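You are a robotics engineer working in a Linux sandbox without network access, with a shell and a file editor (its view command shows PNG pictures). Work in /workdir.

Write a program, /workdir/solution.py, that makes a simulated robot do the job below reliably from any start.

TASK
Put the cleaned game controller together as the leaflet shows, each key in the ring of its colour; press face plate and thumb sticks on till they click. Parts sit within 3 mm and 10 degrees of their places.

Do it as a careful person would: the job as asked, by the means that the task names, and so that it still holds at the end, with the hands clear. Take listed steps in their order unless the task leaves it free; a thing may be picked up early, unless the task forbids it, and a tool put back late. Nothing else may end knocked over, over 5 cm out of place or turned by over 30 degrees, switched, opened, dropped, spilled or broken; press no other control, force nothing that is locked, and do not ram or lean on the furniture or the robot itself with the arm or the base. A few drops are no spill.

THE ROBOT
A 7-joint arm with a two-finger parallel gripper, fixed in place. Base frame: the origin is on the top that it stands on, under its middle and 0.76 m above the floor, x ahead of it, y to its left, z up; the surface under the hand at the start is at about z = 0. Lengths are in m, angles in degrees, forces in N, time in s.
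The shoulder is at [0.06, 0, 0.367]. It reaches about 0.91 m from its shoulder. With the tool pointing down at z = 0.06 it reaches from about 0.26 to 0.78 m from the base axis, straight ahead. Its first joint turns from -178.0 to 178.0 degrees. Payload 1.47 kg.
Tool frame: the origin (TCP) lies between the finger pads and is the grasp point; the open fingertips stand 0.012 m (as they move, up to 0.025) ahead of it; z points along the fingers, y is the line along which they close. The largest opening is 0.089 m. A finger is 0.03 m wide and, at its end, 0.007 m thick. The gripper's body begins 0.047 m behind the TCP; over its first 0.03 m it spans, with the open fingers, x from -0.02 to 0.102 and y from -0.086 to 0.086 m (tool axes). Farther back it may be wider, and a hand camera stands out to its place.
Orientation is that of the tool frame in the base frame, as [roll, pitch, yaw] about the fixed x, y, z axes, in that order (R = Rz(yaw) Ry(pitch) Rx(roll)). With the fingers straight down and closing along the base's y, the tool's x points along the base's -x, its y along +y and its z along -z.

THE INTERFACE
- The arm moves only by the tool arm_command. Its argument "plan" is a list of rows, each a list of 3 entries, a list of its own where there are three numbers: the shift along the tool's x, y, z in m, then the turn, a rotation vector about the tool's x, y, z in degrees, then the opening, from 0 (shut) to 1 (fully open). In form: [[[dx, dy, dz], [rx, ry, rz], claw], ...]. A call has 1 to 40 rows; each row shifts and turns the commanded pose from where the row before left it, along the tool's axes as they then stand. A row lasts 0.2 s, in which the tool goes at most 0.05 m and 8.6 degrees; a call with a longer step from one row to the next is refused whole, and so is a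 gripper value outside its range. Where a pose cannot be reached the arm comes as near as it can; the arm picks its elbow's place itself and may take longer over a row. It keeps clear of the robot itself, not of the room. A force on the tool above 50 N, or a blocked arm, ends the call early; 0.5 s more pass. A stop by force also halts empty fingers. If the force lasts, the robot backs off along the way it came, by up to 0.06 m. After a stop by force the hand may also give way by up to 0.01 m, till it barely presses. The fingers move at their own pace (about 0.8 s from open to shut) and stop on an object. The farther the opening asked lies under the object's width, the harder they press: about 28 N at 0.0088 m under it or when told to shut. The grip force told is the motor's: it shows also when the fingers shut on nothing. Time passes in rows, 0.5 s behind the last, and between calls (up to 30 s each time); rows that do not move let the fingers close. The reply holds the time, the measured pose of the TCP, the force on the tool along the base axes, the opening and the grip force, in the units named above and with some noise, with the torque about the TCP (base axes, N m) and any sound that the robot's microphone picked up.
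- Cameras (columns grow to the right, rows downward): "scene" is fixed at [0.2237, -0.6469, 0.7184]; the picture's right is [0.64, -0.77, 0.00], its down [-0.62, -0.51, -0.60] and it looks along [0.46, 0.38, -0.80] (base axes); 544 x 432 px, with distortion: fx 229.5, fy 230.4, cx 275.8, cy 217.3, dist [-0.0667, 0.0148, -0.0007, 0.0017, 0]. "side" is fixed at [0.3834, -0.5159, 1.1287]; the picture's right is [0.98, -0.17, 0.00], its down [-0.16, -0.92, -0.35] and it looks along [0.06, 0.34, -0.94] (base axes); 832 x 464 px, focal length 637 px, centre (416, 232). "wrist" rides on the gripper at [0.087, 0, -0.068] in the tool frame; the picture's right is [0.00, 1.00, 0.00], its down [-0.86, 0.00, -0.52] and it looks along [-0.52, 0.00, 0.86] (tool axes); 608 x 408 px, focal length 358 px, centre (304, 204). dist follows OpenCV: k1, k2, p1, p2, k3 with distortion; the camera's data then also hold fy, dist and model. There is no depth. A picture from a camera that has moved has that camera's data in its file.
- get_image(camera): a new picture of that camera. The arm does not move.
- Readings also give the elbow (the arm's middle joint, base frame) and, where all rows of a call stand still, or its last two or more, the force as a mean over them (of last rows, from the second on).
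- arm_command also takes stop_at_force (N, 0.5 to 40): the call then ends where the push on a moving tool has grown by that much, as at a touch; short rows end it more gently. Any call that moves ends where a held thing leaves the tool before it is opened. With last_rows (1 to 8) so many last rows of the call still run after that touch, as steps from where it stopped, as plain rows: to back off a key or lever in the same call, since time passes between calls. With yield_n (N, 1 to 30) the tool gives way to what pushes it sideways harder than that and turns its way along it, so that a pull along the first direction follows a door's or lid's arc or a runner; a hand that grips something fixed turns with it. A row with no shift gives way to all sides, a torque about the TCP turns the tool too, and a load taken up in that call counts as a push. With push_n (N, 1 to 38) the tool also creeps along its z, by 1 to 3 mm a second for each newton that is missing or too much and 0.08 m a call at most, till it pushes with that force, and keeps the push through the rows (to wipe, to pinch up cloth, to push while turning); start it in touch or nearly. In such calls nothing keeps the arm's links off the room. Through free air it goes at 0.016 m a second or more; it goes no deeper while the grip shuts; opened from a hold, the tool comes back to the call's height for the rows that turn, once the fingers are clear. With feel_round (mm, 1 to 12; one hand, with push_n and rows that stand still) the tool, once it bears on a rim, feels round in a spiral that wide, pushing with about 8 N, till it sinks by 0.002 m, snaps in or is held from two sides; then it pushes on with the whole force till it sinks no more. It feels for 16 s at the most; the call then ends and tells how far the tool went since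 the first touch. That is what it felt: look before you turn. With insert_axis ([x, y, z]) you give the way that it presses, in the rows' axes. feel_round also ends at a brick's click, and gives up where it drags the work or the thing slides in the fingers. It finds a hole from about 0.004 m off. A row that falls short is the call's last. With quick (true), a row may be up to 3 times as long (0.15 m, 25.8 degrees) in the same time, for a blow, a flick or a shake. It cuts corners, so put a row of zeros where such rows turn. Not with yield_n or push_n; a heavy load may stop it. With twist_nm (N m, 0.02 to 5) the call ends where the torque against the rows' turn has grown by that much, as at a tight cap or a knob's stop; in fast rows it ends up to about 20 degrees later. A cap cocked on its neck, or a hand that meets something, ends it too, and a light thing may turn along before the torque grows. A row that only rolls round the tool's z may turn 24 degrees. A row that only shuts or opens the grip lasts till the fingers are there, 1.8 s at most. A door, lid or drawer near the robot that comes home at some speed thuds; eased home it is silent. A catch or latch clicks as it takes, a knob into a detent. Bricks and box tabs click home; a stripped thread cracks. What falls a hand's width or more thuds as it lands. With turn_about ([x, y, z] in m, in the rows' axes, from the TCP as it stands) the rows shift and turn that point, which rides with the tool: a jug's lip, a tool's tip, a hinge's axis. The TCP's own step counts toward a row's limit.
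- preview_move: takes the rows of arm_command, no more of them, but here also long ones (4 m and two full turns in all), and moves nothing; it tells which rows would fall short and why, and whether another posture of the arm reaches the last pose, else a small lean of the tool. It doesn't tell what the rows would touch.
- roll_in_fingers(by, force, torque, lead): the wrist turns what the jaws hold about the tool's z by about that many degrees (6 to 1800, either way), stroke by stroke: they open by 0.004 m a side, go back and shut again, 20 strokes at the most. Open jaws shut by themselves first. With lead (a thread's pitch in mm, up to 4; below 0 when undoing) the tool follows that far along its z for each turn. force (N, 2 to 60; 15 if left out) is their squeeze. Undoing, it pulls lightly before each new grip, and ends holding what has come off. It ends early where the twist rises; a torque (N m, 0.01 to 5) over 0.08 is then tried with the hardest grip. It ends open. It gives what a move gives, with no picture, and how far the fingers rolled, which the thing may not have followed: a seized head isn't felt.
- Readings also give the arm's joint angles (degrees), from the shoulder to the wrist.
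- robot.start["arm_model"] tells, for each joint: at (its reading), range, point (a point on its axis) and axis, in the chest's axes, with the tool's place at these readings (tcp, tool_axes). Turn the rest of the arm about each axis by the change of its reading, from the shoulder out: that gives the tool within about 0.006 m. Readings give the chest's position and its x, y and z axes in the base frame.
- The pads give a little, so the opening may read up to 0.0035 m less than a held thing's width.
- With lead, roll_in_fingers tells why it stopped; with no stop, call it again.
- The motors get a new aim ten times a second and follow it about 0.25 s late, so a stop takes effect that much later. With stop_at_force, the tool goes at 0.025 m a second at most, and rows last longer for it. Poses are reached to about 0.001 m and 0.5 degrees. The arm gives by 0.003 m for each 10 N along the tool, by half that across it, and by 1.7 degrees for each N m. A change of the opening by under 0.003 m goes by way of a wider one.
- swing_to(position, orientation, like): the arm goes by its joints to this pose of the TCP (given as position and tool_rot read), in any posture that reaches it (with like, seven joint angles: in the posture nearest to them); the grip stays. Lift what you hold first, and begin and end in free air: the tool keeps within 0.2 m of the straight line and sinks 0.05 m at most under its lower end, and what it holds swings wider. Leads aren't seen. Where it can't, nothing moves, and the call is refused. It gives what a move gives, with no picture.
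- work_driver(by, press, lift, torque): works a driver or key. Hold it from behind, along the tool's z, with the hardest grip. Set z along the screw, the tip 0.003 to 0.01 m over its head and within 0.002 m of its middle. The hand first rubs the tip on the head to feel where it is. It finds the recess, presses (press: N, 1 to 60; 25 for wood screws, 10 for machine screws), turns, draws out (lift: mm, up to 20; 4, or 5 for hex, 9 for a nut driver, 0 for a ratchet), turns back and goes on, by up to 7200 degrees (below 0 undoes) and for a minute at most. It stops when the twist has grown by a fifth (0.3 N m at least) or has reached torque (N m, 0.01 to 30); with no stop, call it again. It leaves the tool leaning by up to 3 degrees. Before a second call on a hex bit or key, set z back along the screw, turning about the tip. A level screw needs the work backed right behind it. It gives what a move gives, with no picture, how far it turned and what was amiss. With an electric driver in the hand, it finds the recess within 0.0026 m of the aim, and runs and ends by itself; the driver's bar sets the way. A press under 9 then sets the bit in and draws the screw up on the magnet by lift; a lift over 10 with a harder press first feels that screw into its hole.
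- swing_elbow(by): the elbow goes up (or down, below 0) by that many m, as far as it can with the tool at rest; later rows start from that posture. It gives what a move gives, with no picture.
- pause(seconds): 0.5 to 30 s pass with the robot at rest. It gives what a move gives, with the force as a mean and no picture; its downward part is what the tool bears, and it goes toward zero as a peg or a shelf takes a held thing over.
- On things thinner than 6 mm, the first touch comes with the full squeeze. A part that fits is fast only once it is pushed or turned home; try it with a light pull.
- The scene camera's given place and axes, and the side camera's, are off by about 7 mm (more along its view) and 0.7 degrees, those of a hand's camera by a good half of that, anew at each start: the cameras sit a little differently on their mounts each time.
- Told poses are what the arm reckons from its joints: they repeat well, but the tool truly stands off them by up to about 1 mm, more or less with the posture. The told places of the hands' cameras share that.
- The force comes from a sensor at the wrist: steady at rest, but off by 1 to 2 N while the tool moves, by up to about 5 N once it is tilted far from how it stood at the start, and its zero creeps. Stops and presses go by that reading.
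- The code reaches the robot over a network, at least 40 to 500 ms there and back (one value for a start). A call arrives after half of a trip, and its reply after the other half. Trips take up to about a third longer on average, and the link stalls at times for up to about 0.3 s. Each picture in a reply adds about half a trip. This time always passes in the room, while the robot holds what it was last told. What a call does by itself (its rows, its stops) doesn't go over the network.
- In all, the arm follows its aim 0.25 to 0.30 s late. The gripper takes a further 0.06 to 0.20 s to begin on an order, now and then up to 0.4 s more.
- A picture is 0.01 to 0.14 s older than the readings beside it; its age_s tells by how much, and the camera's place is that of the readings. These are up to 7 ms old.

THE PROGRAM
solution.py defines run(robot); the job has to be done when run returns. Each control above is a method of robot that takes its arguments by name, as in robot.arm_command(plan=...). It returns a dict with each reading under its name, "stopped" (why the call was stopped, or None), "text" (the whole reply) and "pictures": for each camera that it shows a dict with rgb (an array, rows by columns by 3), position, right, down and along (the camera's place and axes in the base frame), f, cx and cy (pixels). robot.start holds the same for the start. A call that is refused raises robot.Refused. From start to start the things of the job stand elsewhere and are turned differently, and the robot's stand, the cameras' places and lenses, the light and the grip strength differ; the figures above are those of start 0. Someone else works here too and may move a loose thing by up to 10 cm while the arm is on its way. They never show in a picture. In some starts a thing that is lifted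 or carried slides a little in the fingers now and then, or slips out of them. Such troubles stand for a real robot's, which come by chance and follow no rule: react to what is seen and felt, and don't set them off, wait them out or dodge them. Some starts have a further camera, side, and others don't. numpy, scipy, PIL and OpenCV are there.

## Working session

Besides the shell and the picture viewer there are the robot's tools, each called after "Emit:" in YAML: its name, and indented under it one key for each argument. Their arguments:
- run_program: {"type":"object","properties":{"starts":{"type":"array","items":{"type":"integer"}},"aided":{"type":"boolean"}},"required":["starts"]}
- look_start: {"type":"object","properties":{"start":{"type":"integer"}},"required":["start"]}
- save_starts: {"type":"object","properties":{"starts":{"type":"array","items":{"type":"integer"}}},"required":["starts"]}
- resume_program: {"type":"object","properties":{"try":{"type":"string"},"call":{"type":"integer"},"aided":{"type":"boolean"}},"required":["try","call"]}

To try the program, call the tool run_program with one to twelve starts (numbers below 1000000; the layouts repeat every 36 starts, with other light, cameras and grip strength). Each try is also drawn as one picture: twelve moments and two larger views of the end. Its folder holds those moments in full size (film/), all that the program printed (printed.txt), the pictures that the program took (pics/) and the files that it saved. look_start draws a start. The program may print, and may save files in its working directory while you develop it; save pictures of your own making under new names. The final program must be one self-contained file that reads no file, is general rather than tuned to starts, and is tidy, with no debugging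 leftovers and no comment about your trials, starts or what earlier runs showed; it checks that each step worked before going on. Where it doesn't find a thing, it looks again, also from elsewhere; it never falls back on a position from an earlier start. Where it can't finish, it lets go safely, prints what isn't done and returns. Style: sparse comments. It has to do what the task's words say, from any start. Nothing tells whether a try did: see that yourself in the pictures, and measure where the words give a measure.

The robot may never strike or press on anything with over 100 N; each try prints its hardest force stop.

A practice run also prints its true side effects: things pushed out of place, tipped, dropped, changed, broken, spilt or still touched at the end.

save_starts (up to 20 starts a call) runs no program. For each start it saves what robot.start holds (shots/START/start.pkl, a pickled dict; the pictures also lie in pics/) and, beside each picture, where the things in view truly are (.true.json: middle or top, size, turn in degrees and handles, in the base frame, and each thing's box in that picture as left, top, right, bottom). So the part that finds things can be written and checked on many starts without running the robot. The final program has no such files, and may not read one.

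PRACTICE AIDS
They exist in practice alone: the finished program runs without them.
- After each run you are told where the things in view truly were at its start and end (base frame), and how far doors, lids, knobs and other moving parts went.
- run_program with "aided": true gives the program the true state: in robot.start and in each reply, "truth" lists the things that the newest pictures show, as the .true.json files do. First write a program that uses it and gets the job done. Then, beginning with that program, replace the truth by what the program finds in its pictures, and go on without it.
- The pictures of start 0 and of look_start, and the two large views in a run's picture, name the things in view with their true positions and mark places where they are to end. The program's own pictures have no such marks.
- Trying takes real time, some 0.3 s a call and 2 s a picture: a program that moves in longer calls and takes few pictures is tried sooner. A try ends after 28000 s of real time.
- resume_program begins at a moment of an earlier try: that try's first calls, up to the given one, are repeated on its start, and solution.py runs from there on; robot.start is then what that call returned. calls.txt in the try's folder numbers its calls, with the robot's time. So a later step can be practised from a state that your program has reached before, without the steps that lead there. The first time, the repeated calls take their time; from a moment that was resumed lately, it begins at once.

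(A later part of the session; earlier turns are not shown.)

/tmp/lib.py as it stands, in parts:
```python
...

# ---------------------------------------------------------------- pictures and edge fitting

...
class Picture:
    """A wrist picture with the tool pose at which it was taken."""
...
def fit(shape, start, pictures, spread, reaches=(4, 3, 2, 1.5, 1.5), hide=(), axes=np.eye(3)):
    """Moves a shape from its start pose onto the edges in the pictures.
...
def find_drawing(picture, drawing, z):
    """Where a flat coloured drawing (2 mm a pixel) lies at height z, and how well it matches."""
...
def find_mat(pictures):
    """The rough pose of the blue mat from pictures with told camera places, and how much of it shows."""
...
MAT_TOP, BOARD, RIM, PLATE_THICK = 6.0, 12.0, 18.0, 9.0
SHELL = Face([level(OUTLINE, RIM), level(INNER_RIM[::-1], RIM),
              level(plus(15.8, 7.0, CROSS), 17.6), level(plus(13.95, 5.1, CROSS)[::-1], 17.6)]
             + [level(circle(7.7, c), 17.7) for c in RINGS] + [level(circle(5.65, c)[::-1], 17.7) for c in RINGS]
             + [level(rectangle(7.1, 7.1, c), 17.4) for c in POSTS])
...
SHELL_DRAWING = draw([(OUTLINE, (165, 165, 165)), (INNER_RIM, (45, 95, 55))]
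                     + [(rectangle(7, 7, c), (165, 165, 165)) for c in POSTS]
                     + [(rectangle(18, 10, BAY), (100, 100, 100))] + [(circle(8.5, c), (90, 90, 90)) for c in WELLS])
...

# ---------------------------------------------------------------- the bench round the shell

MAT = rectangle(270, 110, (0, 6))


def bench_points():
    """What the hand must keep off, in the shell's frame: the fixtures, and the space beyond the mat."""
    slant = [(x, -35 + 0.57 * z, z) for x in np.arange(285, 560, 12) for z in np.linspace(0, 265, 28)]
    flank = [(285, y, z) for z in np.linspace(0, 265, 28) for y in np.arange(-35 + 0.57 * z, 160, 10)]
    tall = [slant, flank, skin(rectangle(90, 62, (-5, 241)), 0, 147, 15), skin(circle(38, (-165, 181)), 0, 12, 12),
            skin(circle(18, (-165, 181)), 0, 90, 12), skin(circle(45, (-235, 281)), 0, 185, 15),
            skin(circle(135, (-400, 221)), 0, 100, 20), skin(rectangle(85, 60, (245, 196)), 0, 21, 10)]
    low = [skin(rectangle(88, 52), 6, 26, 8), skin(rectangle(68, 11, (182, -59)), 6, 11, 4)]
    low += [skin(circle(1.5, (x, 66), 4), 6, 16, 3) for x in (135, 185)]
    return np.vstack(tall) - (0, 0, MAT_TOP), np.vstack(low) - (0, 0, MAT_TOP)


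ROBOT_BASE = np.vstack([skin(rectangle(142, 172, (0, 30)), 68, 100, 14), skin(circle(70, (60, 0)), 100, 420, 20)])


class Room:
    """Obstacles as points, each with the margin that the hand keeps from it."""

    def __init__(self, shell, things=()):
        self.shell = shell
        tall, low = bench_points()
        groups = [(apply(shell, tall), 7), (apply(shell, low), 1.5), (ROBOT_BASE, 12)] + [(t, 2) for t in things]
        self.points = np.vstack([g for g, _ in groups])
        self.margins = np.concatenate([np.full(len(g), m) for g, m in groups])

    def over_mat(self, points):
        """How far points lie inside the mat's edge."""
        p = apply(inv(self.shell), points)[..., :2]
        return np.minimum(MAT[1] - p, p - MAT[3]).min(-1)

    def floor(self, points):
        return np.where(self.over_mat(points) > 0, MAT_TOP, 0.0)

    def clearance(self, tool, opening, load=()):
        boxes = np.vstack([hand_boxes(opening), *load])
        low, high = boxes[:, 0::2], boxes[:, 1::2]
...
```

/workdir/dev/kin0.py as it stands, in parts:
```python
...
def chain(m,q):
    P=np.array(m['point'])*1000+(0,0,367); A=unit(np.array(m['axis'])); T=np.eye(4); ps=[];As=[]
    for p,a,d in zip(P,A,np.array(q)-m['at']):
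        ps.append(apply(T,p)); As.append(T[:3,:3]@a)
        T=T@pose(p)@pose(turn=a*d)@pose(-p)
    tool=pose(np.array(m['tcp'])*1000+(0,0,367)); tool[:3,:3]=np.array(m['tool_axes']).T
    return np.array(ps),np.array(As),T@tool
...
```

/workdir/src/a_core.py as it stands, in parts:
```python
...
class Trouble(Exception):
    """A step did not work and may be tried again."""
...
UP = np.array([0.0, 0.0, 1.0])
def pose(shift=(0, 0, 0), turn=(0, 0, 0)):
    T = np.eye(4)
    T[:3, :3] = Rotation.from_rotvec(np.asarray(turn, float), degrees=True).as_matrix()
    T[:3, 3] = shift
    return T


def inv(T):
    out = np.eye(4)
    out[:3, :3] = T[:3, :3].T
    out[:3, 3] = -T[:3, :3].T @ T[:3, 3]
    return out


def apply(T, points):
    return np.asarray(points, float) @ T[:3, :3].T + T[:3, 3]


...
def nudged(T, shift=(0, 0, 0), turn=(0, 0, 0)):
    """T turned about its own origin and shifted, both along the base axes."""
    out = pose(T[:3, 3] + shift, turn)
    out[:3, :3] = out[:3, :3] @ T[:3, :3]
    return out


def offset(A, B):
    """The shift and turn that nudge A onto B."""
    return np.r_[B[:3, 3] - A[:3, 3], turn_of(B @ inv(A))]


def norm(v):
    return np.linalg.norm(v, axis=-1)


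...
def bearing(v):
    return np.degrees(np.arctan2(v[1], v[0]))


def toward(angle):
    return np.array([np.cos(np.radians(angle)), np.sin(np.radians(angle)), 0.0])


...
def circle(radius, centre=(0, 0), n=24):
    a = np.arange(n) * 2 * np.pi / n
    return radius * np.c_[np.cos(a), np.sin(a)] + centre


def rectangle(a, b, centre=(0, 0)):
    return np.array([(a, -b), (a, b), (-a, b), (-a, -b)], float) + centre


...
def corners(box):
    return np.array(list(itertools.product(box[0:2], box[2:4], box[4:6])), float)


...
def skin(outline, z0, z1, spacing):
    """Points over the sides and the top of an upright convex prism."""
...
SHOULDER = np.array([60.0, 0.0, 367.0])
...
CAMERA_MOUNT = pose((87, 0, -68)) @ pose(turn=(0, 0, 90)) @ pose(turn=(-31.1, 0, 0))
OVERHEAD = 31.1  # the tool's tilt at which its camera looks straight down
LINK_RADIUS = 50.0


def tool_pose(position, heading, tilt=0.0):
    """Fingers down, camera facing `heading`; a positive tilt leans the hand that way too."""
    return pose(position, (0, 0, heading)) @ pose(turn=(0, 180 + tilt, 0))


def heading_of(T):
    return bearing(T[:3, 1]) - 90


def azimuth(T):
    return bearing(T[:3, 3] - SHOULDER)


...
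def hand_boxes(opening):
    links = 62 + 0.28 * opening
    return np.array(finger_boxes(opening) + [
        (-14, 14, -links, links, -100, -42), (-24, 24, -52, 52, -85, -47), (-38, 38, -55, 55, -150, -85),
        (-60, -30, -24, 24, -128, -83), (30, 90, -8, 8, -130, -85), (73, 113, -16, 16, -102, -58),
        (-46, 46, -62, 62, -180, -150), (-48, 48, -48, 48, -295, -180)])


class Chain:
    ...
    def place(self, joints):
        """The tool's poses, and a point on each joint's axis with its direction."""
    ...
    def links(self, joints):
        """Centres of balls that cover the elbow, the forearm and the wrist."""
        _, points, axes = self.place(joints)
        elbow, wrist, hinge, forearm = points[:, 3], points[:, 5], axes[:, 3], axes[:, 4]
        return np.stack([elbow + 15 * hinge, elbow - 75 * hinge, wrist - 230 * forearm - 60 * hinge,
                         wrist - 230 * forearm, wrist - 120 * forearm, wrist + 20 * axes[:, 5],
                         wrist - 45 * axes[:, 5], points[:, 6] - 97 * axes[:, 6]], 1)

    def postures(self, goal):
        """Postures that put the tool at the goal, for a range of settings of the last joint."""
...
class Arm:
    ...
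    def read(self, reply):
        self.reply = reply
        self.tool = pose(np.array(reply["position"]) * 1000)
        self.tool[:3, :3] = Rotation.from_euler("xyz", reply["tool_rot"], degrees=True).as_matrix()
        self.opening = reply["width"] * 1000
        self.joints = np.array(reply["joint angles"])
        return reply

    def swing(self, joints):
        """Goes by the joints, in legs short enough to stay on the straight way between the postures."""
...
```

```bash
cd /workdir && python3 - <<'E'
s=open('src/c_things.py').read()
s=s[:s.index('# ---------------------------------------------------------------- the bench round the shell')]
s+='''# ---------------------------------------------------------------- the bench
# Its frame is the shell's as that lies in its jig, with the origin on the mat.

MAT = rectangle(270, 110, (0, 6))
SHELF_FRONT, SHELF_UNDERSIDE, WALL_RAIL = -18.0, 694.0, 285.0
RACK = rectangle(68, 11, (182, -59))
PEGS = [(135, 66), (185, 66)]
FURNISHINGS = np.vstack([
    [(x, -35 + 0.57 * z, z) for x in np.arange(285, 600, 12) for z in np.linspace(0, 265, 28)],  # leaflet
    [(285, y, z) for z in np.linspace(0, 265, 28) for y in np.arange(-35 + 0.57 * z, 160, 10)],
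    skin(rectangle(90, 62, (-5, 241)), 0, 147, 15),  # jug
    skin(circle(38, (-165, 181)), 0, 12, 12), skin(circle(18, (-165, 181)), 0, 90, 12),  # funnel
    skin(circle(45, (-235, 281)), 0, 185, 15), skin(circle(135, (-400, 221)), 0, 100, 20),  # soap, bowl
    skin(rectangle(85, 60, (245, 196)), 0, 21, 10)]) - MAT_TOP * UP  # scale
MAT_FIXTURES = np.vstack([skin(RACK, 0, 5, 3)] + [skin(circle(1.5, c, 4), 0, 10, 3) for c in PEGS])
ROBOT_BASE = np.vstack([skin(rectangle(142, 172, (0, 30)), 68, 100, 12), skin(circle(70, (60, 0)), 100, 420, 20),
                        skin(circle(135), 0, 68, 20), skin(circle(32, (-85, 174)), 100, 900, 25)])


def depth_on_mat(bench, points):
    """How far points lie inside the mat's edge."""
    p = apply(inv(bench), points)[..., :2]
    return np.minimum(MAT[1] - p, p - MAT[3]).min(-1)


class Room:
    """Obstacles as points, each with the margin that the hand keeps from it."""

    def __init__(self, bench, things=()):
        self.bench = bench
        groups = [(apply(bench, FURNISHINGS), 7), (ROBOT_BASE, 10), (apply(bench, MAT_FIXTURES), 1), *things]
        self.points = np.vstack([g for g, _ in groups])
        self.margins = np.concatenate([np.full(len(g), m) for g, m in groups])
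        self.large = cKDTree(np.vstack([g for g, _ in groups[:2]]))

    def clearance(self, tool, opening, load=()):
        """The room round the hand, and round the boxes that bound its load."""
        boxes = np.vstack([hand_boxes(opening), *load])
        ends = apply(tool, np.vstack([corners(b) for b in boxes]))
        ground = ends[:, 2] - np.where(depth_on_mat(self.bench, ends) > -10, MAT_TOP, 0)
        least = min(20.0, ground.min(), WALL_RAIL + 40 - apply(inv(self.bench), ends)[:, 1].max())
        near = ((self.points > ends.min(0) - 30) & (self.points < ends.max(0) + 30)).all(1)
        p, margins = apply(inv(tool), self.points[near]), self.margins[near]
        for box in boxes if len(p) else ():
            beyond = np.maximum(box[0::2] - p, p - box[1::2])
            least = min(least, (norm(beyond.clip(0)) + beyond.max(1).clip(None, 0) - margins).min())
        return least

    def headroom(self, links):
        """The room round the arm's links, for each posture."""
        p = apply(inv(self.bench), links)
        beyond = (SHELF_FRONT, SHELF_UNDERSIDE) - p[..., 1:]
        shelf = norm(beyond.clip(0)) + beyond.max(-1).clip(None, 0)
        return np.min([shelf, WALL_RAIL - p[..., 1], self.large.query(links)[0]], axis=(0, 2)) - LINK_RADIUS


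def postures_for(arm, goal, room):
    """Postures at the goal that keep the links clear, the easiest first."""
    joints = arm.chain.postures(goal)
    if not len(joints):
        return joints
    headroom, size = room.headroom(arm.chain.links(joints)), np.abs(joints)
    strain = (2 * (45 - headroom).clip(0) + 0.3 * size[:, 2] + 0.1 * size[:, 4] + 2 * (size[:, 3] - 168).clip(0)
              + 0.5 * (size[:, 6] - 160).clip(0))
    order = np.argsort(strain)
    return joints[order[headroom[order] > 20]]


def route(arm, goal, room, load=()):
    """Postures to pass through on a clear way to the goal posture, or None."""
    nodes = [arm.joints, goal]
    opening = max(arm.opening, arm.asked)
    ends = arm.chain.place(np.array(nodes))[0]
    hand_needs = min(7.0, *(room.clearance(T, opening, load) - 0.5 for T in ends))
    links_need = min(20.0, room.headroom(arm.chain.links(np.array(nodes))).min() - 2)

    @functools.cache
    def clear(a, b):
        way = np.linspace(nodes[a], nodes[b], int(np.abs((nodes[b] - nodes[a]) * LEVERS).max() / 14) + 3)
        return (room.headroom(arm.chain.links(way)).min() >= links_need
                and all(room.clearance(T, opening, load) >= hand_needs for T in arm.chain.place(way)[0]))

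    def length(path):
        return sum(60 + norm((nodes[b] - nodes[a]) * LEVERS) for a, b in zip(path, path[1:]))

    if clear(0, 1):
        return [goal]
    front = bearing(apply(room.bench, (60, -150, 0)) - SHOULDER)
    for T in ends:
        stops = [nudged(T, rise * UP) for rise in (20, 50, 110)]
        for angle, z in itertools.product((front, azimuth(T)), (max(T[2, 3], 90), 210)):
            stops.append(tool_pose(SHOULDER * (1, 1, 0) + 350 * toward(angle) + z * UP,
                                   heading_of(T) + angle - azimuth(T)))
        nodes += [joints for stop in stops for joints in postures_for(arm, stop, room)[:1]]
    nodes += [np.r_[nodes[k][0] + front - azimuth(ends[k]), nodes[k][1:]].clip(*arm.chain.limits.T) for k in (0, 1)]
    paths = [(0, *via, 1) for n in (1, 2, 3) for via in itertools.permutations(range(2, len(nodes)), n)]
    for path in sorted(paths, key=length):
        if all(clear(*sorted(leg)) for leg in zip(path, path[1:])):
            return [nodes[k] for k in path[1:]]
    return None
'''
open('src/c_things.py','w').write(s)
s=open('src/a_core.py').read()
s=s.replace("LINK_RADIUS = 50.0\n","LINK_RADIUS = 50.0\nLEVERS = np.array([8, 8, 7, 7, 4, 4, 2.0])  # about how far the hand goes for a degree of each joint\n")
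open('src/a_core.py','w').write(s)
E
cat > src/d_job.py <<'E'


# ---------------------------------------------------------------- the job

LOOSE = (20, 20, 20, 5, 5, 5)


class Job:
    def __init__(self, robot):
        self.robot, self.arm = robot, Arm(robot)
        self.mount = CAMERA_MOUNT
        self.bench = self.shell = None

    def picture(self):
        data = self.robot.get_image(camera="wrist")["pictures"]["wrist"]
        return Picture(data, self.arm.tool, self.arm.opening, self.mount)

    def room(self):
        return Room(self.bench, [(apply(self.bench, skin(rectangle(270, 110), 30, 45, 15)), 0)])

    def travel(self, goal, room, load=()):
        for posture in postures_for(self.arm, goal, room)[:9:3]:
            path = route(self.arm, posture, room, load)
            try:
                for joints in path or ():
                    self.arm.swing(joints)
            except self.robot.Refused:
                print("REFUSED", np.round(self.arm.joints), np.round(joints))
                continue
            if path:
                return
        raise Trouble("no clear way for the hand")

    def look(self, target, distance, heading=None, tilt=OVERHEAD):
        """Takes a picture of the target from the free pose nearest to the wished one."""
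        room, best = self.room(), None
        wish = heading_of(self.arm.tool) if heading is None else heading
        options = [(abs(turn) * (0.2 if heading is None else 2) + 2 * lean + extra, turn, lean, extra)
                   for turn in range(-180, 180, 20) for lean in (0, 15, 30, 45) for extra in (0, 40)]
        for cost, turn, lean, extra in sorted(options):
            if best and cost > best[0]:
                break
            T = tool_pose((0, 0, 0), wish + turn, tilt - lean)
            T = nudged(T, target - apply(T @ self.mount, (0, 0, distance + extra)))
            if room.clearance(T, self.arm.asked) > 10:
                for joints in postures_for(self.arm, T, room)[:1]:
                    cost += 0.3 * max(0, abs(joints[2]) - 30) + 0.05 * abs(joints[6] - self.arm.joints[6])
                    best = (cost, T) if not best or cost < best[0] else best
        if not best:
            raise Trouble("no free place to look from")
        self.travel(best[1], room)
        return self.picture()

    def find_bench(self):
        pictures = list(self.robot.start["pictures"].values())
        for last_joint in (None, 0, 120, -120):
            if last_joint is not None:
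                self.arm.swing(np.r_[self.arm.joints[:6], last_joint])
                pictures += self.robot.get_image(camera="wrist")["pictures"].values()
            mat, match = find_mat(pictures)
            if match > 0.2:
                self.bench = mat @ pose((0, -6, 0))
                return
        raise Trouble("the mat is not in sight")

    def find_shell(self):
        for spot in ((0, 0), (60, -60), (-80, -20), (150, 0)):
            picture = self.look(apply(self.bench, (*spot, 0)), 280, tilt=20)
            guess, match = find_drawing(picture, SHELL_DRAWING, MAT_TOP + RIM)
            shell, share = fit(SHELL, nudged(guess, MAT_TOP * UP), [picture], (9, 9, 6, 0.5, 0.5, 4))
            print("shell", round(match, 2), round(share, 2), np.round(offset(self.bench, shell), 1))
            if match > 0.4 and share > 0.5:
                self.shell = pose(shell[:3, 3] * (1, 1, 0) + MAT_TOP * UP, (0, 0, bearing(shell[:3, 0])))
                return
        raise Trouble("the shell is not in sight")

    def calibrate(self):
        """Finds how the camera sits on the hand from views of the shell all round."""
        turns = [(70, 230, OVERHEAD), (80, 160, 0), (150, 160, 0), (190, 170, 25), (230, 160, 0), (300, 160, 0)]
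        views = []
        for turn, distance, tilt in turns if self.arm.joints[6] > 0 else turns[::-1]:
            picture = self.look(apply(self.shell, RIM * UP), distance, azimuth(self.shell) + turn, tilt)
            guess, _ = find_drawing(picture, SHELL_DRAWING, MAT_TOP + RIM)
            seen, share = fit(SHELL, nudged(guess, MAT_TOP * UP), [picture], LOOSE, (8, 6, 4, 3, 2, 1.5, 1.5))
            if share > 0.6:
                views.append((picture.tool, inv(seen) @ picture.camera))
        if len(views) < 4:
            raise Trouble("the shell is not seen well enough to calibrate the camera")

        def unpack(x):
            return CAMERA_MOUNT @ pose(x[:3], x[3:6]), nudged(self.shell, x[6:9], (0, 0, x[9]))

        def misfit(x):
            mount, shell = unpack(x)
            errors = [offset(tool @ mount, shell @ camera) / np.repeat([0.3, 0.1], 3) for tool, camera in views]
            return np.concatenate(errors + [x[:3] / 5, x[3:6], [x[8] / 0.7]])

        solved = least_squares(misfit, np.zeros(10), loss="soft_l1")
        print("mount", len(views), np.round(solved.x, 2), np.abs(solved.fun[:-7]).max().round(1))
        self.mount, self.shell = unpack(solved.x)
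        self.bench = self.shell
E
cat > dev/collect.py <<'E'

import pickle
def run(robot):
    np.set_printoptions(suppress=True,linewidth=200)
    job = Job(robot); log=[]; last={}
    def picture():
        rep=robot.get_image(camera='wrist'); data=rep['pictures']['wrist']
        last['t']=rep.get('truth',[])
        log.append(dict(tag=last.get('tag'),data=data,tool=job.arm.tool,opening=job.arm.opening,truth=last['t'],joints=job.arm.joints))
        return Picture(data, job.arm.tool, job.arm.opening, job.mount)
    job.picture=picture
    try:
        job.find_bench(); job.find_shell(); job.calibrate()
        seen=list(robot.start['truth'])
        for xy in ((-140,10),(20,-170),(240,-170),(190,40)):
            last['tag']=('survey',xy); job.look(apply(job.shell,(*xy,0)),300)
            seen=last['t']+[t for t in seen if not any(t['name']==u['name'] and norm(np.array(t['centre'])-u['centre'])<0.005 for u in last['t'])]
        for t in seen:
            if not any(w in t['name'] for w in ('key','motor','stick','battery','plate')): continue
            c=np.array(t['centre'])*1000; last['tag']=('close',t['name'],t['centre'])
            try:
                job.look(c,200 if 'plate' in t['name'] else 150,tilt=25)
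                job.look(c,170 if 'plate' in t['name'] else 140,heading_of(job.arm.tool),tilt=-5)
            except Trouble as e: print('TROUBLE',t['name'],e)
    finally:
        pickle.dump(dict(log=log,mount=job.mount,shell=job.shell),open('log.pkl','wb'))
E
cat > dev/t_plan.py <<'E'
import sys; sys.path[:0]=['/tmp','/workdir/dev']
from lib import *
import pickle,time
M=pickle.load(open('/workdir/dev/matposes.pkl','rb'))
np.set_printoptions(suppress=True,precision=0,linewidth=200)
class R:
    class Refused(Exception): pass
    def __init__(s,n): s.start=pickle.load(open(f'/workdir/shots/{n}/start.pkl','rb')); s.n=0; s.mx=np.zeros(7)
    def swing_to(s,position,orientation,like):
        s.n+=1; s.mx=np.maximum(s.mx,np.abs(like)); return {'position':position,'tool_rot':orientation,'joint angles':like,'width':0.0888,'stopped':None}
for s in map(int,sys.argv[1:]) if sys.argv[1:] else range(36):
    r=R(s); j=Job(r); j.picture=lambda:None; j.bench=j.shell=M[s]; t=time.time(); out=[]
    todo=[((0,0,0),280,None,20)]+[((0,0,18),d,azimuth(M[s])+h,tl) for h,d,tl in [(70, 230, OVERHEAD), (80, 160, 0), (150, 160, 0), (190, 170, 25), (230, 160, 0), (300, 160, 0)]]
    todo+=[((*xy,0),300,None,OVERHEAD) for xy in ((-140,10),(20,-170),(240,-170),(190,40))]+[((*xy,0),150,None,25) for xy in ((-182,0),(260,80),(350,-100),(0,-250),(116,192),(-200,-80))]
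    for p,d,h,tl in todo:
        n=r.n
        try: j.look(apply(M[s],p),d,h,tl); out.append('%d/%d'%(r.n-n,np.degrees(np.arctan2(j.arm.tool[2,0],-j.arm.tool[2,2]))+.5))
        except Trouble as e: out.append(str(e))
    print(s,' '.join(out),round(time.time()-t,1),r.mx)
E
cat src/[a-z]_*.py > /tmp/lib.py; python3 dev/t_plan.py
```

```text
0 no clear way for the hand no clear way for the hand no clear way for the hand no clear way for the hand 4/10 3/0 1/0 2/31 2/31 2/31 1/31 6/25 6/-19 5/25 3/25 3/25 7/-19 8.7 [124.  70.  75. 172. 140.  83. 169.]
1 2/20 1/31 1/0 1/0 2/25 2/0 1/0 1/31 1/31 2/31 1/31 2/25 2/-19 5/25 2/25 2/25 2/25 2.2 [ 66.  66.  20. 160.  62.  83. 167.]
2 2/20 1/31 1/0 1/0 2/25 2/0 1/0 1/31 1/31 2/31 1/31 2/25 2/-19 5/25 2/25 2/25 2/25 2.2 [ 66.  66.  20. 160.  62.  83. 167.]
3 3/20 1/31 1/0 1/0 3/25 3/0 1/0 1/31 2/31 2/31 1/31 5/25 4/-19 5/25 3/25 3/25 6/25 3.4 [ 66.  67.  63. 169. 139.  95. 169.]
4 3/20 1/31 1/0 1/0 2/25 2/0 1/0 1/31 1/31 2/31 1/31 2/25 2/-19 5/25 2/25 2/25 2/25 2.2 [ 66.  66.  41. 160.  62.  83. 168.]
5 3/20 1/31 1/0 1/0 2/25 2/0 1/0 1/31 1/31 2/31 1/31 2/25 2/-19 5/25 2/25 2/25 2/25 2.0 [ 66.  66.  40. 160.  62.  83. 168.]
6 2/20 1/31 1/0 1/0 3/25 3/0 1/0 1/31 2/31 2/31 1/31 5/25 4/-19 5/25 3/25 3/25 6/25 3.0 [ 66.  67.  50. 169. 139.  95. 166.]
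7 2/20 1/31 1/0 1/0 2/25 2/0 1/0 1/31 1/31 2/31 1/31 5/25 4/-19 4/25 2/25 3/25 6/25 2.9 [ 78.  63.  28. 171. 138.  91. 162.]
8 2/20 1/31 1/0 1/0 2/25 2/0 1/0 1/31 2/31 2/31 1/31 2/25 2/-19 5/25 2/25 3/25 5/25 1.9 [ 76.  66.  39. 166. 119.  93. 166.]
9 1/20 1/31 1/0 1/0 2/25 2/0 1/0 1/31 1/31 1/31 1/31 2/25 2/-19 5/25 2/25 2/25 6/25 2.2 [ 56.  65.  19. 156. 131.  83. 157.]
10 2/20 1/31 1/0 1/0 2/25 2/0 1/0 1/31 1/31 2/31 1/31 2/25 2/-19 5/25 2/25 2/25 2/25 2.0 [ 66.  66.  19. 160.  62.  83. 168.]
11 3/20 1/31 1/0 1/0 8/25 8/0 1/0 1/31 1/31 2/31 1/31 5/25 4/-19 4/25 3/25 3/25 6/25 5.4 [ 68.  78.  73. 167. 138.  86. 170.]
12 2/20 1/31 1/0 1/0 4/10 4/0 1/0 2/31 2/31 2/31 1/31 6/25 6/-19 5/25 3/25 3/25 7/-19 4.4 [ 92.  70.  72. 172. 140.  83. 169.]
13 3/20 2/31 1/0 1/0 8/25 8/0 1/0 2/31 1/31 2/31 1/31 5/25 5/-19 3/25 2/25 3/25 2/25 4.6 [ 70.  78.  73. 172. 132.  93. 170.]
14 1/20 1/31 1/0 1/0 3/25 3/0 1/0 1/31 2/31 2/31 1/31 5/25 4/-19 5/25 3/25 3/25 6/25 3.0 [ 66.  67.  50. 169. 139.  95. 166.]
15 1/20 1/31 1/0 1/0 2/25 2/0 1/0 1/31 1/31 1/31 1/31 2/25 2/-19 5/25 2/25 2/25 6/25 2.1 [ 56.  65.  19. 156. 133.  83. 157.]
16 2/20 2/31 1/0 1/0 8/25 8/0 1/0 2/31 1/31 2/31 1/31 5/25 5/-19 3/25 2/25 3/25 3/25 4.8 [ 70.  78.  73. 172. 132.  93. 170.]
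17 2/20 1/31 1/0 1/0 4/10 4/0 1/0 2/31 2/31 2/31 1/31 6/25 6/-19 5/25 3/25 3/25 7/-19 4.6 [ 92.  70.  72. 172. 140.  83. 169.]
18 1/20 1/31 1/0 1/0 8/25 8/0 1/0 2/31 1/31 2/31 1/31 5/25 3/-19 5/25 3/25 3/25 7/-19 5.9 [137.  81.  72. 172. 138.  92. 167.]
19 3/20 2/31 1/0 1/0 8/25 8/0 1/0 2/31 1/31 2/31 1/31 5/25 5/-19 3/25 2/25 3/25 2/25 4.7 [ 70.  78.  73. 172. 132.  93. 170.]
20 2/20 1/31 1/0 1/0 2/25 2/0 1/0 1/31 2/31 2/31 1/31 2/25 2/-19 5/25 2/25 3/25 5/25 2.0 [ 76.  66.  49. 166. 119.  93. 169.]
21 4/20 1/31 1/0 1/0 2/25 2/0 1/0 1/31 2/31 2/31 1/31 2/25 2/-19 5/25 2/25 3/25 5/25 2.2 [103.  66.  53. 166. 126.  93. 166.]
22 2/20 2/31 1/0 1/0 8/25 8/0 1/0 2/31 1/31 2/31 1/31 5/25 5/-19 3/25 2/25 3/25 3/25 5.0 [ 70.  78.  73. 172. 132.  93. 170.]
23 4/20 2/31 1/0 1/0 2/25 2/0 1/0 1/31 1/31 1/31 1/31 2/25 3/-19 5/25 2/25 3/25 6/25 2.7 [ 65.  63.  34. 163. 138.  81. 169.]
24 2/20 1/31 1/0 1/0 2/25 2/0 1/0 1/31 1/31 1/31 1/31 2/25 3/-19 5/25 2/25 3/25 6/25 2.2 [ 64.  63.  20. 163. 138.  81. 166.]
25 2/20 1/31 1/0 1/0 2/25 2/0 1/0 1/31 1/31 2/31 1/31 2/25 2/-19 5/25 2/25 2/25 2/25 1.8 [ 66.  66.  20. 160.  62.  83. 167.]
26 2/20 1/31 1/0 1/0 2/25 2/0 1/0 1/31 1/31 2/31 1/31 2/25 2/-19 5/25 2/25 2/25 2/25 1.8 [ 66.  66.  20. 160.  62.  83. 167.]
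27 3/20 1/31 1/0 1/0 8/25 8/0 1/0 1/31 1/31 2/31 1/31 5/25 4/-19 4/25 3/25 3/25 6/25 4.9 [ 68.  78.  73. 167. 138.  85. 170.]
28 2/20 1/31 1/0 1/0 8/25 8/0 1/0 1/31 1/31 2/31 1/31 5/25 4/-19 4/25 3/25 3/25 6/25 4.9 [ 68.  78.  73. 167. 138.  86. 170.]
29 1/20 2/31 2/0 1/0 8/25 5/0 1/0 2/31 1/31 2/31 1/31 2/25 2/-19 4/25 2/25 3/25 6/25 4.5 [ 77.  73.  72. 170. 138.  89. 168.]
30 3/20 1/31 1/0 1/0 2/25 2/0 1/0 1/31 2/31 2/31 1/31 2/25 2/-19 5/25 2/25 3/25 5/25 1.9 [ 76.  66.  37. 166. 126.  93. 169.]
31 2/20 1/31 1/0 1/0 2/25 2/0 1/0 1/31 2/31 2/31 1/31 2/25 2/-19 5/25 2/25 3/25 5/25 1.9 [ 76.  66.  39. 166. 126.  93. 166.]
32 3/20 1/31 1/0 1/0 2/25 2/0 1/0 1/31 1/31 2/31 1/31 2/25 2/-19 5/25 2/25 2/25 2/25 2.0 [ 66.  66.  39. 160.  62.  83. 168.]
33 2/20 2/31 1/0 1/0 8/25 8/0 1/0 2/31 1/31 2/31 1/31 5/25 5/-19 3/25 2/25 3/25 2/25 4.5 [ 70.  78.  73. 172. 132.  93. 170.]
34 2/20 1/31 1/0 1/0 2/25 2/0 1/0 1/31 1/31 2/31 1/31 2/25 2/-19 5/25 2/25 2/25 2/25 1.8 [ 66.  66.  20. 160.  62.  83. 167.]
35 2/20 2/31 2/0 1/0 8/25 5/0 1/0 2/31 1/31 2/31 1/31 2/25 2/-19 4/25 2/25 3/25 6/25 4.2 [ 77.  73.  72. 170. 138.  89. 168.]
```

```bash
cd /workdir && python3 - <<'E'
s=open('src/c_things.py').read()
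a=s.index('def postures_for'); b=s.index('def route')
s=s[:a]+'''def strain(joints):
    """How twisted or near its limits a posture is."""
    size = np.abs(joints)
    return (size - (0, 0, 0, 168, 0, 0, 160)).clip(0) @ (0, 0, 0.3, 2, 0.1, 0, 0.5) + (size[..., 4] - 70).clip(0)


def postures_for(arm, goal, room):
    """Postures at the goal that keep the links clear, the easiest first."""
    joints = arm.chain.postures(goal)
    if not len(joints):
        return joints
    headroom = room.headroom(arm.chain.links(joints))
    order = np.argsort(strain(joints) + 2 * (45 - headroom).clip(0))
    return joints[order[headroom[order] > 20]]


'''+s[b:]
s=s.replace('''    nodes += [np.r_[nodes[k][0] + front - azimuth(ends[k]), nodes[k][1:]].clip(*arm.chain.limits.T) for k in (0, 1)]
''','''    nodes += [np.r_[max(nodes[k][0] - away, -170), nodes[k][1:]] for k in (0, 1) for away in (30, 60)]
''')
open('src/c_things.py','w').write(s)
s=open('src/d_job.py').read()
s=s.replace("cost += 0.3 * max(0, abs(joints[2]) - 30) + 0.05","cost += max(0, strain(joints) - 10) + 0.05")
open('src/d_job.py','w').write(s)
E
cat src/[a-z]_*.py > /tmp/lib.py; python3 dev/t_plan.py 0 3 11 12 13 18 21 29 35
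```

```text
0 6/20 1/31 1/0 1/0 3/10 3/0 1/0 2/31 2/31 2/31 1/31 3/25 2/-19 5/25 3/25 3/25 2/-19 6.2 [164.  70.  75. 176.  69.  83. 169.]
3 3/20 1/31 1/0 1/0 3/25 3/0 1/0 1/31 2/31 2/31 1/31 3/25 2/-19 4/25 3/25 3/25 3/25 2.6 [ 66.  67.  63. 169.  44.  95. 169.]
11 3/20 1/31 1/0 1/0 9/25 9/0 1/0 1/31 1/31 2/31 1/31 2/25 2/-19 5/25 3/25 3/25 3/25 5.7 [ 90.  78.  73. 168.  97.  86. 170.]
12 2/20 1/31 1/0 1/0 3/10 3/0 1/0 2/31 2/31 2/31 1/31 3/25 2/-19 5/25 3/25 3/25 2/-19 6.5 [ 98.  70.  75. 176.  69.  83. 169.]
13 3/20 2/31 1/0 1/0 7/25 7/0 1/0 2/31 1/31 2/31 1/31 2/25 2/-19 3/25 2/25 3/25 2/25 5.1 [ 74.  78.  73. 172. 100.  93. 170.]
18 1/20 1/31 1/0 1/0 8/25 8/0 1/0 2/31 1/31 2/31 1/31 2/25 2/-19 5/25 3/25 3/25 3/-19 5.1 [137.  81.  85. 171. 122.  92. 167.]
21 4/20 1/31 1/0 1/0 2/25 2/0 1/0 1/31 2/31 2/31 1/31 2/25 2/-19 5/25 2/25 3/25 2/25 1.9 [ 76.  66.  44. 168.  41.  93. 162.]
29 1/20 2/31 2/0 1/0 5/25 5/0 1/0 2/31 1/31 2/31 1/31 2/25 2/-19 4/25 2/25 3/25 3/25 8.1 [ 77.  73.  72. 174.  56.  89. 168.]
35 2/20 2/31 2/0 1/0 5/25 5/0 1/0 2/31 1/31 2/31 1/31 2/25 2/-19 4/25 2/25 3/25 3/25 7.9 [ 77.  73.  72. 174.  56.  89. 168.]
```

```bash
cd /workdir && sed -i 's/turns = \[(70, 230, OVERHEAD).*/turns = [(70, 230, OVERHEAD), (80, 160, 0), (150, 160, 0), (220, 160, 0), (290, 160, 0), (290, 190, 25)]/' src/d_job.py && cat src/[a-z]_*.py dev/collect.py > solution.py && python3 -c "import solution"
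```

```text
(no output)
```

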